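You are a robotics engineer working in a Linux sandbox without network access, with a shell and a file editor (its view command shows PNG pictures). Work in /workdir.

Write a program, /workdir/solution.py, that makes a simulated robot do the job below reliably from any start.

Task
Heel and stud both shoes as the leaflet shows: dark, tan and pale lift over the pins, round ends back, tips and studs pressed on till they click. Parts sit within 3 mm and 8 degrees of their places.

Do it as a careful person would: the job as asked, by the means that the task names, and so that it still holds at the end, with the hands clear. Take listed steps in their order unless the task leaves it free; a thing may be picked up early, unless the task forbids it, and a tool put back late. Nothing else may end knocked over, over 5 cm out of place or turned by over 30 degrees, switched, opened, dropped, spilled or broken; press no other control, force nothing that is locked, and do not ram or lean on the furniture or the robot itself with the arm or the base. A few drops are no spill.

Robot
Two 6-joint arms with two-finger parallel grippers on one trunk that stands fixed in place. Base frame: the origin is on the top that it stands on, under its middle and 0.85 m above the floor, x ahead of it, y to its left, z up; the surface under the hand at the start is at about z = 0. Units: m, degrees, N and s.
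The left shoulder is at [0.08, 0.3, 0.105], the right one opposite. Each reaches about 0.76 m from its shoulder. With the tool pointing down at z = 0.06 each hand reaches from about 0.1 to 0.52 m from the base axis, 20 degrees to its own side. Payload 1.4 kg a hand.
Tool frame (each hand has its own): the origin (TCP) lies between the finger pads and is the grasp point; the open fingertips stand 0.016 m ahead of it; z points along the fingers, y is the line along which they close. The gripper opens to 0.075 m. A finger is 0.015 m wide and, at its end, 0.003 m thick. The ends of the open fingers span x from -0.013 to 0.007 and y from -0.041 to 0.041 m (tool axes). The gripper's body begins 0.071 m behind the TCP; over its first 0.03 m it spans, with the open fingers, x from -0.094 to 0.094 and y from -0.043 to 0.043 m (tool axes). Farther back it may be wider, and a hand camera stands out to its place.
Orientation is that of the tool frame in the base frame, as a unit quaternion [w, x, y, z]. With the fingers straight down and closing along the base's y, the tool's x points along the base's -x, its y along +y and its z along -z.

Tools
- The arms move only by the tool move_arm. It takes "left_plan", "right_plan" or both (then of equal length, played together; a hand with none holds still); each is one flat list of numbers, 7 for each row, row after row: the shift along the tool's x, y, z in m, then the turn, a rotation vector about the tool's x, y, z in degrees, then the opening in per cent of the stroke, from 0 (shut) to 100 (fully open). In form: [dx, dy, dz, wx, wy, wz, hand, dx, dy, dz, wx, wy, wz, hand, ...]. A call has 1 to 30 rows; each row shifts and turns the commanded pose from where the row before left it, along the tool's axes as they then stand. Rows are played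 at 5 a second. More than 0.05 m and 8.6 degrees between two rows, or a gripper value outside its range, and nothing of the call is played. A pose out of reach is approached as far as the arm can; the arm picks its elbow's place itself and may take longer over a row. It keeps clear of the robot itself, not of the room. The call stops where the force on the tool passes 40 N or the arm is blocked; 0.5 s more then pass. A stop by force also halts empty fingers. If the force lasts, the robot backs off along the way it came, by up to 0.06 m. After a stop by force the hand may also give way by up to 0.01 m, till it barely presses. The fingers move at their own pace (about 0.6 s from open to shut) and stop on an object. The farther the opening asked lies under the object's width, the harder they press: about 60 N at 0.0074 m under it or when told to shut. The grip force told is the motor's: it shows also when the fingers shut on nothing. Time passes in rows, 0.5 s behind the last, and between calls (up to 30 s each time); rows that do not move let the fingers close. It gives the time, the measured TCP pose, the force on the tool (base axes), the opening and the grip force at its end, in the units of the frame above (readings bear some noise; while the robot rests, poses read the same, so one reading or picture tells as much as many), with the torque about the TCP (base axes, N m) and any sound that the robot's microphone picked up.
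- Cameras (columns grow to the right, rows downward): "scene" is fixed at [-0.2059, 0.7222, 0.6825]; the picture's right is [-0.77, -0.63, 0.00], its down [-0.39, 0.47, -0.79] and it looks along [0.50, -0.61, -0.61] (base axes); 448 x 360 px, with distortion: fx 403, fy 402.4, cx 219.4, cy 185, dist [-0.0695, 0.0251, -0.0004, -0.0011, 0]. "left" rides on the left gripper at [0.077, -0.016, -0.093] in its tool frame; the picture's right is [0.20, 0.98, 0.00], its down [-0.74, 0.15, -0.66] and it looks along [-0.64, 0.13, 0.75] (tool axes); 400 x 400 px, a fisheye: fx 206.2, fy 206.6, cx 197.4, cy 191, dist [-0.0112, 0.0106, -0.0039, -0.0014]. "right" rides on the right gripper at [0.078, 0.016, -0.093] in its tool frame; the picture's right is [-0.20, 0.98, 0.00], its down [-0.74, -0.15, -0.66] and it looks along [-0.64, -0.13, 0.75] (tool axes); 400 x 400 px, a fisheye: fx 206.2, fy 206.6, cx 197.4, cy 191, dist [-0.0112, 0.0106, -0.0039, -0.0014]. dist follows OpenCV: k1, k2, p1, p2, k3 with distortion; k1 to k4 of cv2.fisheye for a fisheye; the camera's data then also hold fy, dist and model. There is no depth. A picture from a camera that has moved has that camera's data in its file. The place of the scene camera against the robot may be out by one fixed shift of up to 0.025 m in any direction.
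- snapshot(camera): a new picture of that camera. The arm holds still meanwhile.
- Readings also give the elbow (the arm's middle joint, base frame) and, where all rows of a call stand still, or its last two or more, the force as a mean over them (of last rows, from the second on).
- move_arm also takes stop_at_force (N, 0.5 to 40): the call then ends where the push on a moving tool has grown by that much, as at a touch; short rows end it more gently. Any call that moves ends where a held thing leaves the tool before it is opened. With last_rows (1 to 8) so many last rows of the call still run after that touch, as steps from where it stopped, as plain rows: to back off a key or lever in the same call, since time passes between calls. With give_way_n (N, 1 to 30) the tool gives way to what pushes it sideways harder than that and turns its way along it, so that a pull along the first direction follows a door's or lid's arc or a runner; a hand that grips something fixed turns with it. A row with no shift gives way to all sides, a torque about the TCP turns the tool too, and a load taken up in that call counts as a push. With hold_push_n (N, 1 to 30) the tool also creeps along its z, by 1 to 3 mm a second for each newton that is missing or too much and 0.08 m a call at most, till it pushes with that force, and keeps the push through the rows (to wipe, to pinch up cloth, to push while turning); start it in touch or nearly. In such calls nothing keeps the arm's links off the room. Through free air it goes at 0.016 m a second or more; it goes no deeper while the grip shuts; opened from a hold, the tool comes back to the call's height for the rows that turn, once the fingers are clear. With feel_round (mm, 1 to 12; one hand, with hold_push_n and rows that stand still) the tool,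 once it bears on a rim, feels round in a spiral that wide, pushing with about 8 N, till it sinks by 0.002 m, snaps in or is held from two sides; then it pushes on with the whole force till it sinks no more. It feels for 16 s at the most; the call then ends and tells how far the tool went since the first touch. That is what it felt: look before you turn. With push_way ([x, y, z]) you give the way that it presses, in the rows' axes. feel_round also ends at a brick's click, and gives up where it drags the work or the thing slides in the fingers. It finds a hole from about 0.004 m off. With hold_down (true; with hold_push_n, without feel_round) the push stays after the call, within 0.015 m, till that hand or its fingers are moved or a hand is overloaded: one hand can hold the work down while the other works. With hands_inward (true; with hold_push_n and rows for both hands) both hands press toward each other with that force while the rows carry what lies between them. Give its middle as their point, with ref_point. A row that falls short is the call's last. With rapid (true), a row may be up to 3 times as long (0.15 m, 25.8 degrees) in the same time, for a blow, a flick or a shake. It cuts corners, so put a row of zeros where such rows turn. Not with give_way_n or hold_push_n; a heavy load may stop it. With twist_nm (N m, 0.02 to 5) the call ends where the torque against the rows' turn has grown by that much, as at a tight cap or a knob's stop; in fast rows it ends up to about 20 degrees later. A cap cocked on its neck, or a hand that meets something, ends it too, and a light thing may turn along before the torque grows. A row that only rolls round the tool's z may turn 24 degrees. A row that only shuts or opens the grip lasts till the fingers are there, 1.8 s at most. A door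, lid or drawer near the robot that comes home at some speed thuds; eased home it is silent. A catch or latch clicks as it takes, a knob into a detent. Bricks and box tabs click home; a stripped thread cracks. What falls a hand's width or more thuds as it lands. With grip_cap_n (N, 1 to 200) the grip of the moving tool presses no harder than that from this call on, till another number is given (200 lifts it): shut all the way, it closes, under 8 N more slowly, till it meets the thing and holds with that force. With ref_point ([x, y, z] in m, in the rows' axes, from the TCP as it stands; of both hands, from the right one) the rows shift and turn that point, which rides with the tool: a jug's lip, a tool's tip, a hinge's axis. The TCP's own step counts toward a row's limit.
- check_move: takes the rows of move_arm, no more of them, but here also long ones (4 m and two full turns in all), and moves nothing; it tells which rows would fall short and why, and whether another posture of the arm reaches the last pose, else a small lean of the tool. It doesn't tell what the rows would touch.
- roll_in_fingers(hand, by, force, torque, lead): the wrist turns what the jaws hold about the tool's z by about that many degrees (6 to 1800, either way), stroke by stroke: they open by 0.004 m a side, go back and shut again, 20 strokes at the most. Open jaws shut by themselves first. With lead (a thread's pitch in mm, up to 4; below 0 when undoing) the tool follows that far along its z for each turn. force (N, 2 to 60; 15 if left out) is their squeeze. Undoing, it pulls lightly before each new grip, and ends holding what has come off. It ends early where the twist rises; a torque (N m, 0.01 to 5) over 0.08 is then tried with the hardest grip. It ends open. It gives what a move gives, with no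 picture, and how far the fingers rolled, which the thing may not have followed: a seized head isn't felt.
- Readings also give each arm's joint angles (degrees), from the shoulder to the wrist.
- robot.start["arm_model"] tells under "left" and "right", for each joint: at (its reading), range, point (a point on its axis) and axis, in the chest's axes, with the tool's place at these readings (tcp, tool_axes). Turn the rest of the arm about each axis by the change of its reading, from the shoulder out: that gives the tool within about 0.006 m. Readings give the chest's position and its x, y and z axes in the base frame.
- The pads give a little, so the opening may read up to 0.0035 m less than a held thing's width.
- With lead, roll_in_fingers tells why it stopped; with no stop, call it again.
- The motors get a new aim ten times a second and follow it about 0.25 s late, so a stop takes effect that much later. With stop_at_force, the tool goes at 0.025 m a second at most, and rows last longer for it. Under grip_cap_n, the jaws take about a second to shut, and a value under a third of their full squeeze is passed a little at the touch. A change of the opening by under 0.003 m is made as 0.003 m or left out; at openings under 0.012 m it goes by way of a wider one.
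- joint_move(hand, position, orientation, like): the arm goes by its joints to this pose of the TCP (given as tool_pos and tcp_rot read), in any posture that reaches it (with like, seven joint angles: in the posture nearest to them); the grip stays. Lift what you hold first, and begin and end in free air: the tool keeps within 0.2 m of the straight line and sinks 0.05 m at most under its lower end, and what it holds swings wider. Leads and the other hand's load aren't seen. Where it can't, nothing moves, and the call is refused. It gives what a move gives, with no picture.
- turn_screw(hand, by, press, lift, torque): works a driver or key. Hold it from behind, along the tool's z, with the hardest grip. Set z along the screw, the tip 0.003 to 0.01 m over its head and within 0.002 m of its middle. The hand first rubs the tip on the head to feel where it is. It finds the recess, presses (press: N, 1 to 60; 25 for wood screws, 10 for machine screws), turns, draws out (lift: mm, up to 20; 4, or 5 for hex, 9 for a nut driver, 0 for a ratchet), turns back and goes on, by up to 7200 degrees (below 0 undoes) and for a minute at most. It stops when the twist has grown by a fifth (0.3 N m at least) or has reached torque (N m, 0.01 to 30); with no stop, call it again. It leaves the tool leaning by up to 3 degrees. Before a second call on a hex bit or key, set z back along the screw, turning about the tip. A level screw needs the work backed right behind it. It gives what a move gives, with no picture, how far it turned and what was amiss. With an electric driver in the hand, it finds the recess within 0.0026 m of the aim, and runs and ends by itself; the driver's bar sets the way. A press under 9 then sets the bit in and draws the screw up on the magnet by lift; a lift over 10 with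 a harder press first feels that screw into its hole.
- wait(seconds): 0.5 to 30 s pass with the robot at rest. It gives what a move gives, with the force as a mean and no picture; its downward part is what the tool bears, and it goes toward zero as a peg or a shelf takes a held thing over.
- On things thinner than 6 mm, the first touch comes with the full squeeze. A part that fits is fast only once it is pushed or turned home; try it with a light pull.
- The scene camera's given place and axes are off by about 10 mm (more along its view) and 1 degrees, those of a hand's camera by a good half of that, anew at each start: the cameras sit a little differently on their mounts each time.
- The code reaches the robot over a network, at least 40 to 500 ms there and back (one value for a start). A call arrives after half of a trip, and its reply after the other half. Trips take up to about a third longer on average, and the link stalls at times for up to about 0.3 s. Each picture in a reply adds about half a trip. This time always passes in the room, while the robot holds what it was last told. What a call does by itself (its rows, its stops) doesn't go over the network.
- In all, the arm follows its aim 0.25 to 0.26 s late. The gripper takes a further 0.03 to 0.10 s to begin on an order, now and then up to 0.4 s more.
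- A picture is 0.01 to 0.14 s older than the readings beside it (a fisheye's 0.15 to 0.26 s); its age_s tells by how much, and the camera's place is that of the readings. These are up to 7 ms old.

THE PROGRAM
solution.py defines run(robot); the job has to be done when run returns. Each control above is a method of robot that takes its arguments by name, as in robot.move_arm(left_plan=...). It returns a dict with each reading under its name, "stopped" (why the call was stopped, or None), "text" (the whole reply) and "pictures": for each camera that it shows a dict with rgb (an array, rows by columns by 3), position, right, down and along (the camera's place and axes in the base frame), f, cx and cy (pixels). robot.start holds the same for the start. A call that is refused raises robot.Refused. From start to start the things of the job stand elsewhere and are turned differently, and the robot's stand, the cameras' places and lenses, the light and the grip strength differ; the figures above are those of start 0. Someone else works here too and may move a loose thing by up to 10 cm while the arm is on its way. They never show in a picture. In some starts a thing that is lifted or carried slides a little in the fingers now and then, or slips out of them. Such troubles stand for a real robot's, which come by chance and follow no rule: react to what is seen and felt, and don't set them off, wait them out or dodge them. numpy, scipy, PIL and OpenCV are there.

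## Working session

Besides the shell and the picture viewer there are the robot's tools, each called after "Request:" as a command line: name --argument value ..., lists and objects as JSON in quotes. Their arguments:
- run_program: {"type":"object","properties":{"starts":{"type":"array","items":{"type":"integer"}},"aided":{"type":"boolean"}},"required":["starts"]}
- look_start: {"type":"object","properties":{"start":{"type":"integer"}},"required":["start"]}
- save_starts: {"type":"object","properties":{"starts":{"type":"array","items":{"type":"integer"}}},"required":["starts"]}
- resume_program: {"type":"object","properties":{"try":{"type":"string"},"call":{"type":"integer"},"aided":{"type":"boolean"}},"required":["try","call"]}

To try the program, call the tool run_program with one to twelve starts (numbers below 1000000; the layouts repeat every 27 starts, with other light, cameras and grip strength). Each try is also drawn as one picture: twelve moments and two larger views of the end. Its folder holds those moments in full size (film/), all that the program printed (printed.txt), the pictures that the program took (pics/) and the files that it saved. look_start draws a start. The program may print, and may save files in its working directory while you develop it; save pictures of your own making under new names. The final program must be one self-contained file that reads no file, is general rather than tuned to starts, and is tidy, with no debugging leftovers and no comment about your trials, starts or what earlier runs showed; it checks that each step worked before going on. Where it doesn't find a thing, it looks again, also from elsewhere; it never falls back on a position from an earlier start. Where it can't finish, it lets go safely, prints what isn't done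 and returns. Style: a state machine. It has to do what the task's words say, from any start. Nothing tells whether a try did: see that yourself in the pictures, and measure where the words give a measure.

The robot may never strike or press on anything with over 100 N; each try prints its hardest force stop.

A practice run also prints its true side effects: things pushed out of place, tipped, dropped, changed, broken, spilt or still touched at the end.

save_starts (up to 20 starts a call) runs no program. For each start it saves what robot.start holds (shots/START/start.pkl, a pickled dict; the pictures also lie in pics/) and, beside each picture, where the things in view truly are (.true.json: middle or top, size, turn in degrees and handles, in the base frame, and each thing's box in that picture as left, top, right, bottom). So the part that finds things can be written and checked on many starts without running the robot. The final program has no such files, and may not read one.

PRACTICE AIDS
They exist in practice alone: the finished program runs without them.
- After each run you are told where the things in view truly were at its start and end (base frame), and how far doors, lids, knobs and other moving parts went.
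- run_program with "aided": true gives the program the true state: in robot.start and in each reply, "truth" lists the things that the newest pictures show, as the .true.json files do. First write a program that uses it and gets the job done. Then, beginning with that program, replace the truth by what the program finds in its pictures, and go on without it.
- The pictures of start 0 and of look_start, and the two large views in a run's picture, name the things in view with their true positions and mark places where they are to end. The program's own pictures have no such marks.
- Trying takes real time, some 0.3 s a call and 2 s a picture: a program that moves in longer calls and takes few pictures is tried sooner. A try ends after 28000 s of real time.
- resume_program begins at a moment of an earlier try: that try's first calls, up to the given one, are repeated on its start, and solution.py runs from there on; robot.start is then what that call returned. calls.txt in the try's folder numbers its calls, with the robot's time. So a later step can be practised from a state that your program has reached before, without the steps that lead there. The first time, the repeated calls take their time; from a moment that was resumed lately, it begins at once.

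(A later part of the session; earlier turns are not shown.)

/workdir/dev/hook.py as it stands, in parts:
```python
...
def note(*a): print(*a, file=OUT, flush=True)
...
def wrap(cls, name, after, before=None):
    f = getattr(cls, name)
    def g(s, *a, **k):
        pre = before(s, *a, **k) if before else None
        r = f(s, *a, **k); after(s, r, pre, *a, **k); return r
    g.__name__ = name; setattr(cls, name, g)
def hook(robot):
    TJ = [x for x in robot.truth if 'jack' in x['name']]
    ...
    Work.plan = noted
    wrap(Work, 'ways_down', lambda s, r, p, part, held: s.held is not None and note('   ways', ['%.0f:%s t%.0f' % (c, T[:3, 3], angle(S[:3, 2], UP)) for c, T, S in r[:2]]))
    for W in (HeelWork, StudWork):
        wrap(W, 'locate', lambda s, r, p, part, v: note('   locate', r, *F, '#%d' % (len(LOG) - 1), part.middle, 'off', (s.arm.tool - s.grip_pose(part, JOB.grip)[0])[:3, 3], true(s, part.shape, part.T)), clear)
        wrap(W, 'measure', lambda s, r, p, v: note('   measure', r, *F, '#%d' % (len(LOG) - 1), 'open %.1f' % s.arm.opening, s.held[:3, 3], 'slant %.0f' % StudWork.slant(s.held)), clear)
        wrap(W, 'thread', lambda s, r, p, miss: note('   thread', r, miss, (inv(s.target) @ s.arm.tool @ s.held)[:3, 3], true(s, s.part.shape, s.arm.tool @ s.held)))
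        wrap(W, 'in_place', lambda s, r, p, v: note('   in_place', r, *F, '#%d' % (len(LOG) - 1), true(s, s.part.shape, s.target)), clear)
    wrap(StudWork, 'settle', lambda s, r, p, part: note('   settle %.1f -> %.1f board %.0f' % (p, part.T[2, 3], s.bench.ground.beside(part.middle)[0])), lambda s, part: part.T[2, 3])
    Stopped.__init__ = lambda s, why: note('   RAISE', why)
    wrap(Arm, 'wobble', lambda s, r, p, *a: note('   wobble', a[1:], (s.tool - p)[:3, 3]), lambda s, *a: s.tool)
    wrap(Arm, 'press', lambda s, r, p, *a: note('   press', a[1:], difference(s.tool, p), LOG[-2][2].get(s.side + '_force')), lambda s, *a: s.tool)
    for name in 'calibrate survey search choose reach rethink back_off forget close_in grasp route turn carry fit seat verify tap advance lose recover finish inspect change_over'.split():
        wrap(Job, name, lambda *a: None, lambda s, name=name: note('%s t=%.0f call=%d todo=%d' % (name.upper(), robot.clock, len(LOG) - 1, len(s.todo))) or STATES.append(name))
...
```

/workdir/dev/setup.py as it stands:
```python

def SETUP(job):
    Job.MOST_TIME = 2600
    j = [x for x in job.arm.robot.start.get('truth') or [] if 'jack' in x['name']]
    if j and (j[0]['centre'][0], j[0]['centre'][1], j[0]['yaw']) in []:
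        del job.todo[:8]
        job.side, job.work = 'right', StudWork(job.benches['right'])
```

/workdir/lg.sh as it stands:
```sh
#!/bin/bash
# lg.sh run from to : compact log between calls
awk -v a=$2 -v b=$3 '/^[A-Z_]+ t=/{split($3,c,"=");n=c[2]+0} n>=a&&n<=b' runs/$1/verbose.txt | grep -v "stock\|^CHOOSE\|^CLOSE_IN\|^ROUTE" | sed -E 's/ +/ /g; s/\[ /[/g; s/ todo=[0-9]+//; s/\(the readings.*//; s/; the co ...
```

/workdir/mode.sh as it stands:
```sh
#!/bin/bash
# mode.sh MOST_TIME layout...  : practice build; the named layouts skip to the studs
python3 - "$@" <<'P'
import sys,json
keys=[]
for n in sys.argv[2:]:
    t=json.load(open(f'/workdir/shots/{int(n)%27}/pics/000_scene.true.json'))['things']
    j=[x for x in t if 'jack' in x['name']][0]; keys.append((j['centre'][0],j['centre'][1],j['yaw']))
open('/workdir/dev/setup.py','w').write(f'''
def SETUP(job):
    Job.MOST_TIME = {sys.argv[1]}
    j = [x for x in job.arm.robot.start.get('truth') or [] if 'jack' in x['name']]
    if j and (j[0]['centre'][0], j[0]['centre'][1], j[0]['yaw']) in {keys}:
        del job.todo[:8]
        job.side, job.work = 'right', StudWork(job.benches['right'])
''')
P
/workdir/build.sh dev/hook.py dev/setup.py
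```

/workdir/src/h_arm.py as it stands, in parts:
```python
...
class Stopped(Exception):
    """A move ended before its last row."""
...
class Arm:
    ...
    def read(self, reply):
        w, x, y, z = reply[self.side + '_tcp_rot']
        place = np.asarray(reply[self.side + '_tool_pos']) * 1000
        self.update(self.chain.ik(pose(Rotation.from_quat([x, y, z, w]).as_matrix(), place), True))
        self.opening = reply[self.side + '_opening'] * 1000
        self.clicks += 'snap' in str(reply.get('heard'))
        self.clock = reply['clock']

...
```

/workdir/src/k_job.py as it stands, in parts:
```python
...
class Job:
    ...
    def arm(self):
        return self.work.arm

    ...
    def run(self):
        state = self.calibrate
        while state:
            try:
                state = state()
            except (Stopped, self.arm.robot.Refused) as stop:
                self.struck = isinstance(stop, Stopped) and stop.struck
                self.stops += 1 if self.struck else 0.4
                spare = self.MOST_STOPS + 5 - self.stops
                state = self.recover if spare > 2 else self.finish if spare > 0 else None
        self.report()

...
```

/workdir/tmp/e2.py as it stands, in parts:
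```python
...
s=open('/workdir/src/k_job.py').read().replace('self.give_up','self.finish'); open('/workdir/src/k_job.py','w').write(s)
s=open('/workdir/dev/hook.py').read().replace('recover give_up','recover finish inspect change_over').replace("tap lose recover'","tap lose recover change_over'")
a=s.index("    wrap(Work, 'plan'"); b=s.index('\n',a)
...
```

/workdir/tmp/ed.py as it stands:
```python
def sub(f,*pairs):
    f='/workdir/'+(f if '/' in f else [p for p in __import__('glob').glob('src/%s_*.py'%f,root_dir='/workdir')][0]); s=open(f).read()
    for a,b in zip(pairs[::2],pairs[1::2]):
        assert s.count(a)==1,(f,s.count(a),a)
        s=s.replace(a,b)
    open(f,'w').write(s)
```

```bash
cd /workdir && cat src/d_shapes.py; ./lg.sh 023_start14 150 215 140 | head -50
```

```text
# ---------------------------------------------------------------------------- shapes
# A shape gives the edge points (with their tangents and a direction toward their outer side) and the
# rims of the holes that an eye at a given place sees, and says how its edges stand out in a picture.

CIRCLE = compass(np.arange(0, 360, 30))


def along_line(nodes, spacing):
    """Evenly spread points of a polyline, with their tangents."""
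    run = np.r_[0, np.cumsum(length(np.diff(nodes, axis=0)))]
    count = int(run[-1] / spacing)
    places = (np.arange(count) + 0.5) * run[-1] / count
    before, points, after = (np.stack([np.interp(places + d, run, c) for c in nodes.T], -1) for d in (-0.5, 0, 0.5))
    return points, unit(after - before)


def brighter_outside(inner, outer, far_inner, far_outer):
    return (outer - inner).mean(-1)


class Fingers:
    HOLE_NOISE = HOLE_REACH = 0
    contrast = staticmethod(brighter_outside)

    def __init__(self, opening):
        points, tangents = along_line(Hand.EDGE + Y * opening / 2, 2.5)
        self.back = np.tile(points[:, 0] < -3, 2)
        self.points, self.tangents = (np.vstack([a, a * [1, -1, 1]]) for a in (points, tangents))
        self.outward = np.vstack([points - [-5, opening / 2 + 3, -15], (points - [-5, opening / 2 + 3, -15]) * [1, -1, 1]])

    def edges(self, eye):
        seen = ~self.back | ((self.points[:, 1] - eye[1]) * np.sign(self.points[:, 1]) > 8)
        return self.points[seen], self.tangents[seen], self.outward[seen]

    def holes(self, eye):
        return []


class Prism:
    """A part with upright sides.  Its origin is at half height, between its holes if it has any."""
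    HOLE_NOISE, HOLE_REACH, BEVEL = 0.25, 5, 0.33

    def __init__(self, name, outline, height, spacing, bores=()):
        self.name, self.height = name, height
        rim, self.tangents = along_line(np.vstack([outline, outline[:1]]), spacing)
        self.normals = np.cross(self.tangents, UP)
        self.rim = rim - self.BEVEL * self.normals
        self.low, self.high = outline.min(0), outline.max(0)
        self.middle = (self.low + self.high) / 2
        self.radius = length(outline - self.middle).max()
        self.corners = np.vstack([outline + UP * height / 2, outline - UP * height / 2])
        self.bores = [np.array([x, 0, height / 2]) + 2.75 * CIRCLE for x in bores]

    def edges(self, eye):
        facing = ((eye - self.rim) * self.normals).sum(1) > 0
        points, tangents = [], []
        for side in (1, -1):
            seen = facing != (side * eye[2] > self.height / 2)
            points.append(self.rim[seen] + side * UP * (self.height / 2 - self.BEVEL))
            tangents.append(self.tangents[seen])
        if abs(unit(eye)[2]) < 0.85:
            for ends in (np.argmin, np.argmax):
                sideways = (self.corners @ unit(np.cross(UP, eye))) / length(self.corners - eye)
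                points.append(self.corners[ends(sideways)] * [1, 1, 0] + np.outer([-0.2, 0.2], UP * self.height))
                tangents.append([UP, UP])
        points = np.vstack(points)
        return points, np.vstack(tangents), points - self.middle

    def holes(self, eye):
        return self.bores if unit(eye)[2] > 0.3 else []

    def contrast(self, inner, outer, far_inner, far_outer):
        if self in (TAN, PALE):
            step = outer - inner
            return np.abs(step.mean(-1)) + 1.5 * length(step - step.mean(-1, keepdims=True))
        return 0.75 * (tint(outer) - tint(inner)) * np.clip(4 - 5 * tint(far_inner) / (tint(far_outer) + 1), 0, 1)


def heel_shape(name, radius, height, bores=(-11.5, 11.5)):
    """Round at the back, flat toward +x."""
    arc = compass(np.linspace(90, 270, 25)) * radius
    return Prism(name, np.vstack([arc, [[28, -radius, 0], [28, radius, 0]]]) - 0.2 * X, height, 4.0, bores)


HEELS = DARK, TAN, PALE, TIP = (heel_shape('dark lift', 28.85, 10), heel_shape('tan lift', 27, 10),
                                heel_shape('pale lift', 25, 10), heel_shape('tip', 23, 8.5, ()))
STUD = Prism('stud', 9 * compass(np.arange(0, 360, 7.5)), 9, 2.3)
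STEM_END = np.array([0, 0, -11.5])


class Jack:
    """The two shoes on their jack, toes toward +x, origin on the table, with what is already fitted."""
    HOLE_NOISE, HOLE_REACH = 0.15, 0
    SPAN, SOLE, SEAT, PINS, PIN_TOP = 99.85, 135.15, 105.0, -87.0, 140.0
    BASE = np.array([[-91, -136, -20], [91, 136, 12]])
    HOLES = np.array([[x, side * y, 135.15] for side in (1, -1) for x, y in ((67, 18), (25, 21))])
    SEAM = np.array([
        [-117.6, 0, 97.5], [-116, 6.5, 97.5], [-113.1, 12.3, 97.5], [-109.4, 17.4, 97.3], [-104.7, 21.5, 97.3],
        [-99.6, 25, 97.4], [-93.7, 27.1, 97.5], [-87.4, 28.6, 97.5], [-80, 28.9, 97.5], [-72, 29, 97.5],
        [-64, 28.2, 97.5], [-55, 27.4, 97.4], [-48.1, 27.3, 101.2], [-40.1, 27, 106.2], [-24, 29.4, 115.6],
        [-16, 31.4, 120.2], [-4.4, 34.7, 127.4], [8, 37.7, 127.4], [15.9, 39.2, 127.3], [31.9, 41.4, 127.4],
        [48.3, 41.5, 127.4], [56.4, 40.9, 127.4], [73, 38.5, 127.4], [89.9, 33.3, 127.3], [98.7, 29.6, 127.4],
        [108, 23.3, 127.0], [116.3, 15, 127.0], [120.6, 8.5, 127.1], [122.5, 0, 127.3]])

    def __init__(self):
        points, tangents = along_line(self.SEAM, 5.0)
        halves = [(points * [1, side, 1] + Y * shoe * self.SPAN, tangents * [side, 1, side])
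                  for shoe in (1, -1) for side in (1, -1)]
        self.points, self.tangents = (np.vstack(a) for a in zip(*halves))
        self.normals = unit(np.cross(UP, self.tangents))
        self.fitted = []

    def places(self):
        """Shape and pose of each part, in the leaflet's order."""
        order = []
        for level, shape in enumerate(HEELS):
            z = self.SEAT + 10 * level + 5
            order += [(shape, pose(p=[self.PINS, shoe * self.SPAN, z])) for shoe in (1, -1)]
        for shoe in (1, -1):
            order += [(STUD, pose(p=hole + Y * shoe * self.SPAN + 5 * UP)) for hole in self.HOLES]
        return order

    def distance(self, points, fitted=True):
        """Rough distance of points from the jack, negative inside it."""
        x, z = points[..., 0], points[..., 2]
        y = np.abs(np.abs(points[..., 1]) - self.SPAN)
        along, width, height = self.SEAM.T
        beside = np.hypot(x - np.clip(x, -88, 85), y) - np.interp(np.clip(x, -88, 85), along, width) - 1
        excess = np.stack([beside, z - np.interp(x, along, height) - 8, 45 - z], -1)
        distance = length(np.maximum(excess, 0)) + np.minimum(excess.max(-1), 0)
        folded = np.stack([x, y, z], -1)
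        solids = [box_distance(points, *self.BASE), column_distance(folded, [-70, 0], 16, 60),
                  box_distance(folded, [self.PINS - 14, -2.5, 90], [self.PINS + 14, 2.5, self.PIN_TOP])]
        for shape, T in self.fitted if fitted else ():
            solids.append(column_distance(points, T[:3, 3], shape.high[1], T[2, 3] + shape.height / 2))
        return np.minimum(distance, np.min(solids, 0))

    def hides(self, points, eye, skip):
        """Whether the jack stands between the eye and each point, farther than `skip` from the point."""
        ways = eye - points
        steps = np.linspace(0, 1, 14)[:, None, None] * (length(ways)[:, None] - skip) + skip
        return (self.distance(points + unit(ways) * steps, False) < 0).any(0)

    def edges(self, eye):
        seen = (unit(eye - self.points) * self.normals).sum(1) > 0.22
        seen[seen] = ~self.hides(self.points[seen], eye, 30)
        return self.points[seen], self.tangents[seen], np.tile(UP, (seen.sum(), 1))

    def holes(self, eye):
        centres = [hole + Y * shoe * self.SPAN for shoe in (1, -1) for hole in self.HOLES]
        return [c + 3.1 * CIRCLE for c in centres if unit(eye - c)[2] > 0.1 and length(eye - c) < 330
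                and all(length(c - T[:3, 3]) > 10 for _, T in self.fitted)]

    @staticmethod
    def contrast(inner, outer, far_inner, far_outer):
        red = np.clip((redness(far_inner) - 0.24) / 0.08, 0, 1)
        tan = np.clip((0.36 - redness(far_outer)) / 0.08, 0, 1) * (redness(far_outer) > 0.05)
        return (outer[..., 1] - inner[..., 1]) * red * tan

 measure True 0.94/34/h0/s5.1 0.88/35/h0/s2.0 #152 open 50.2 [5.5 0.1 16.1] slant 20
CARRY t=244 call=152
 STOPPED move_arm stopped in row 20 (left hand): the held thing left the tool
RECOVER t=251 call=153
LOSE t=252 call=154
SURVEY t=256 call=156
REACH t=277 call=168
 plan pale lift [195.8 366.2 6.8] ['5:-90/10']
 locate True 0.98/49/h0/s0.1 #172 [198.7 361.3 13.6] off [-6.5 4. 47.1] | err [5.9 2. 0.5] tilt 10/180 dyaw -179
 locate True 0.98/49/h0/s2.8 #174 [199.9 361.8 12.6] off [-2. -1.7 18.6] | err [6.2 2.5 -0.4] tilt 9/180 dyaw -179
 locate True 0.88/44/h0/s2.1 #176 [200. 362.1 12.2] off [-1.1 -1.3 -0.8] | err [6.2 2.8 -0.8] tilt 8/180 dyaw -179
GRASP t=290 call=176
 measure True 0.86/30/h0/s4.1 0.91/32/h0/s1.9 #179 open 51.8 [-1.5 0.1 12.1] slant 8
CARRY t=294 call=179
 measure True 0.83/29/h0/s1.4 0.89/32/h0/s0.9 #182 open 51.8 [-2. 0.3 12.3] slant 7
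 jack True 0.88/57/h4/s1.5 #182 held at [-0.2 -0.2 31.1] | err [3.4 -4.8 1.1] tilt 1/173 dyaw -178
FIT t=303 call=182
 measure True 0.92/33/h0/s1.9 #184 open 51.8 [-1.6 0.5 13.2] slant 7
 jack True 0.88/56/h4/s2.0 #184 held at [0.5 1. 17.5] | err [3.1 -4.7 0.5] tilt 0/174 dyaw -178
 measure True 0.92/33/h0/s1.1 #186 open 51.8 [-1.6 0.7 13.8] slant 7
 jack True 0.87/55/h4/s1.5 #186 held at [-0.6 0.9 16.9] | err [3. -4.8 -0.1] tilt 0/174 dyaw -178
 measure True 0.89/32/h0/s0.8 #188 open 51.8 [-1.5 0.7 14.3] slant 7
 jack True 0.86/55/h4/s0.8 #188 held at [0.5 -1.5 19.5] | err [3.1 -5.1 -0.5] tilt 0/174 dyaw -178
 measure True 0.91/32/h0/s0.8 #190 open 51.8 [-1.5 0.8 14.7] slant 7
 jack True 0.89/56/h4/s1.1 #190 held at [-0.2 1.5 17. ] | err [3.4 -5.1 -1. ] tilt 0/174 dyaw -178
 wobble (3.5, 2) [-0.8 4.3 -1. ]
 thread False (0, 0) [-0.3 6.6 12.1] | err [3.2 -5. -0.9] tilt 1/172 dyaw -178
 measure True 0.89/31/h0/s2.3 #195 open 51.8 [-1.6 0.8 14.7] slant 4
FIT t=321 call=195
 measure True 0.94/33/h0/s0.9 #197 open 51.8 [-1.5 0.8 14.8] slant 4
 jack True 0.88/50/h4/s1.2 #197 held at [-1.3 0.8 17.6] | err [3.3 -4.8 -1.4] tilt 0/174 dyaw -178
 measure True 0.91/32/h0/s0.7 #199 open 51.8 [-1.3 0.7 15. ] slant 4
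 jack True 0.89/49/h4/s2.3 #199 held at [-0.7 0.9 17.5] | err [3.9 -4.8 -1.5] tilt 1/175 dyaw -178
 measure True 0.94/33/h0/s0.4 #201 open 51.8 [-1.5 0.8 15.1] slant 4
 jack True 0.89/50/h4/s1.1 #201 held at [0.2 0.2 19.3] | err [3.8 -4.4 -1.7] tilt 0/174 dyaw -178
 wobble (3.5, 2) [-1.2 5.9 -0.4]
 thread False (0, 0) [0.1 7.5 12.1] | err [3.6 -5.1 -1.9] tilt 1/175 dyaw -179
 measure True 0.91/32/h0/s0.5 #206 open 51.8 [-1.5 0.7 15. ] slant 3
FIT t=337 call=206
 measure True 0.91/32/h0/s0.3 #208 open 51.8 [-1.5 0.7 15. ] slant 3
 jack True 0.89/49/h4/s2.1 #208 held at [-0.2 1.8 18.3] | err [3.4 -4.8 -0.7] tilt 0/174 dyaw -178
 wobble (3.5, 2) [-0.9 5. -0.3]
 thread False (1.5, 0) [-0.3 7.6 12.3] | err [3.2 -5. -1.6] tilt 0/175 dyaw -178
 measure True 0.94/33/h0/s0.7 #213 open 52.0 [-1.2 0.7 15.3] slant 3
FIT t=348 call=213
 measure True 0.94/33/h0/s0.3 #215 open 52.0 [-1.2 0.7 15.3] slant 2
 jack True 0.87/48/h4/s2.2 #215 held at [-0.9 -0.8 18.8] | err [3.7 -4.5 -0.2] tilt 0/175 dyaw -179
 measure True 0.94/34/h0/s1.2 #217 open 52.0 [-0.7 0.6 15.8] slant 2
 jack True 0.87/48/h4/s1.6 #217 held at [0.3 -2.8 17.6] | err [3.9 -4.5 -1.4] tilt 0/175 dyaw -178
 measure True 0.92/33/h0/s0.3 #219 open 52.0 [-0.8 0.7 15.7] slant 2
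```

```bash
cd /workdir && cat > tmp/e1.py <<'E'
exec(open('/workdir/tmp/ed.py').read())
sub('k','''            except (Stopped, self.arm.robot.Refused) as stop:
''','''            except (Stopped, self.arm.robot.Refused, ValueError) as stop:
''')
sub('dev/hook.py','''    Stopped.__init__ =''','''    wrap(Job, 'recover', lambda *a: None, lambda s: None)
    Stopped.__init__ =''') if 0 else None
E
python3 tmp/e1.py; python3 - <<'E'
s=open('/workdir/dev/hook.py').read()
s=s.replace('''        pre = before(s, *a, **k) if before else None
        r = f(s, *a, **k); after''','''        pre = before(s, *a, **k) if before else None
        try: r = f(s, *a, **k)
        except ValueError: note('   VALUEERROR', traceback.format_exc()[-700:]); print('VALUEERROR'); raise
        after''')
s=s.replace("    wrap(Arm, 'wobble',","    wrap(Work, 'way_in', lambda s, r, p, *a: r.any() and note('   way_in', r))\n    wrap(Arm, 'wobble',")
open('/workdir/dev/hook.py','w').write(s)
E
./mode.sh 2600 && python3 tmp/dry.py 0 | tail -3
```

```text
Not done: dark lift on the left shoe, dark lift on the right shoe, tan lift on the left shoe, tan lift on the right shoe, pale lift on the left shoe, pale lift on the right shoe, tip on the left shoe, tip on the right shoe, stud on the left shoe, stud on the left shoe, stud on the left shoe, stud on the left shoe, stud on the right shoe, stud on the right shoe, stud on the right shoe, stud on the right shoe
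real 4 robot 40 cpu 5 {}
```

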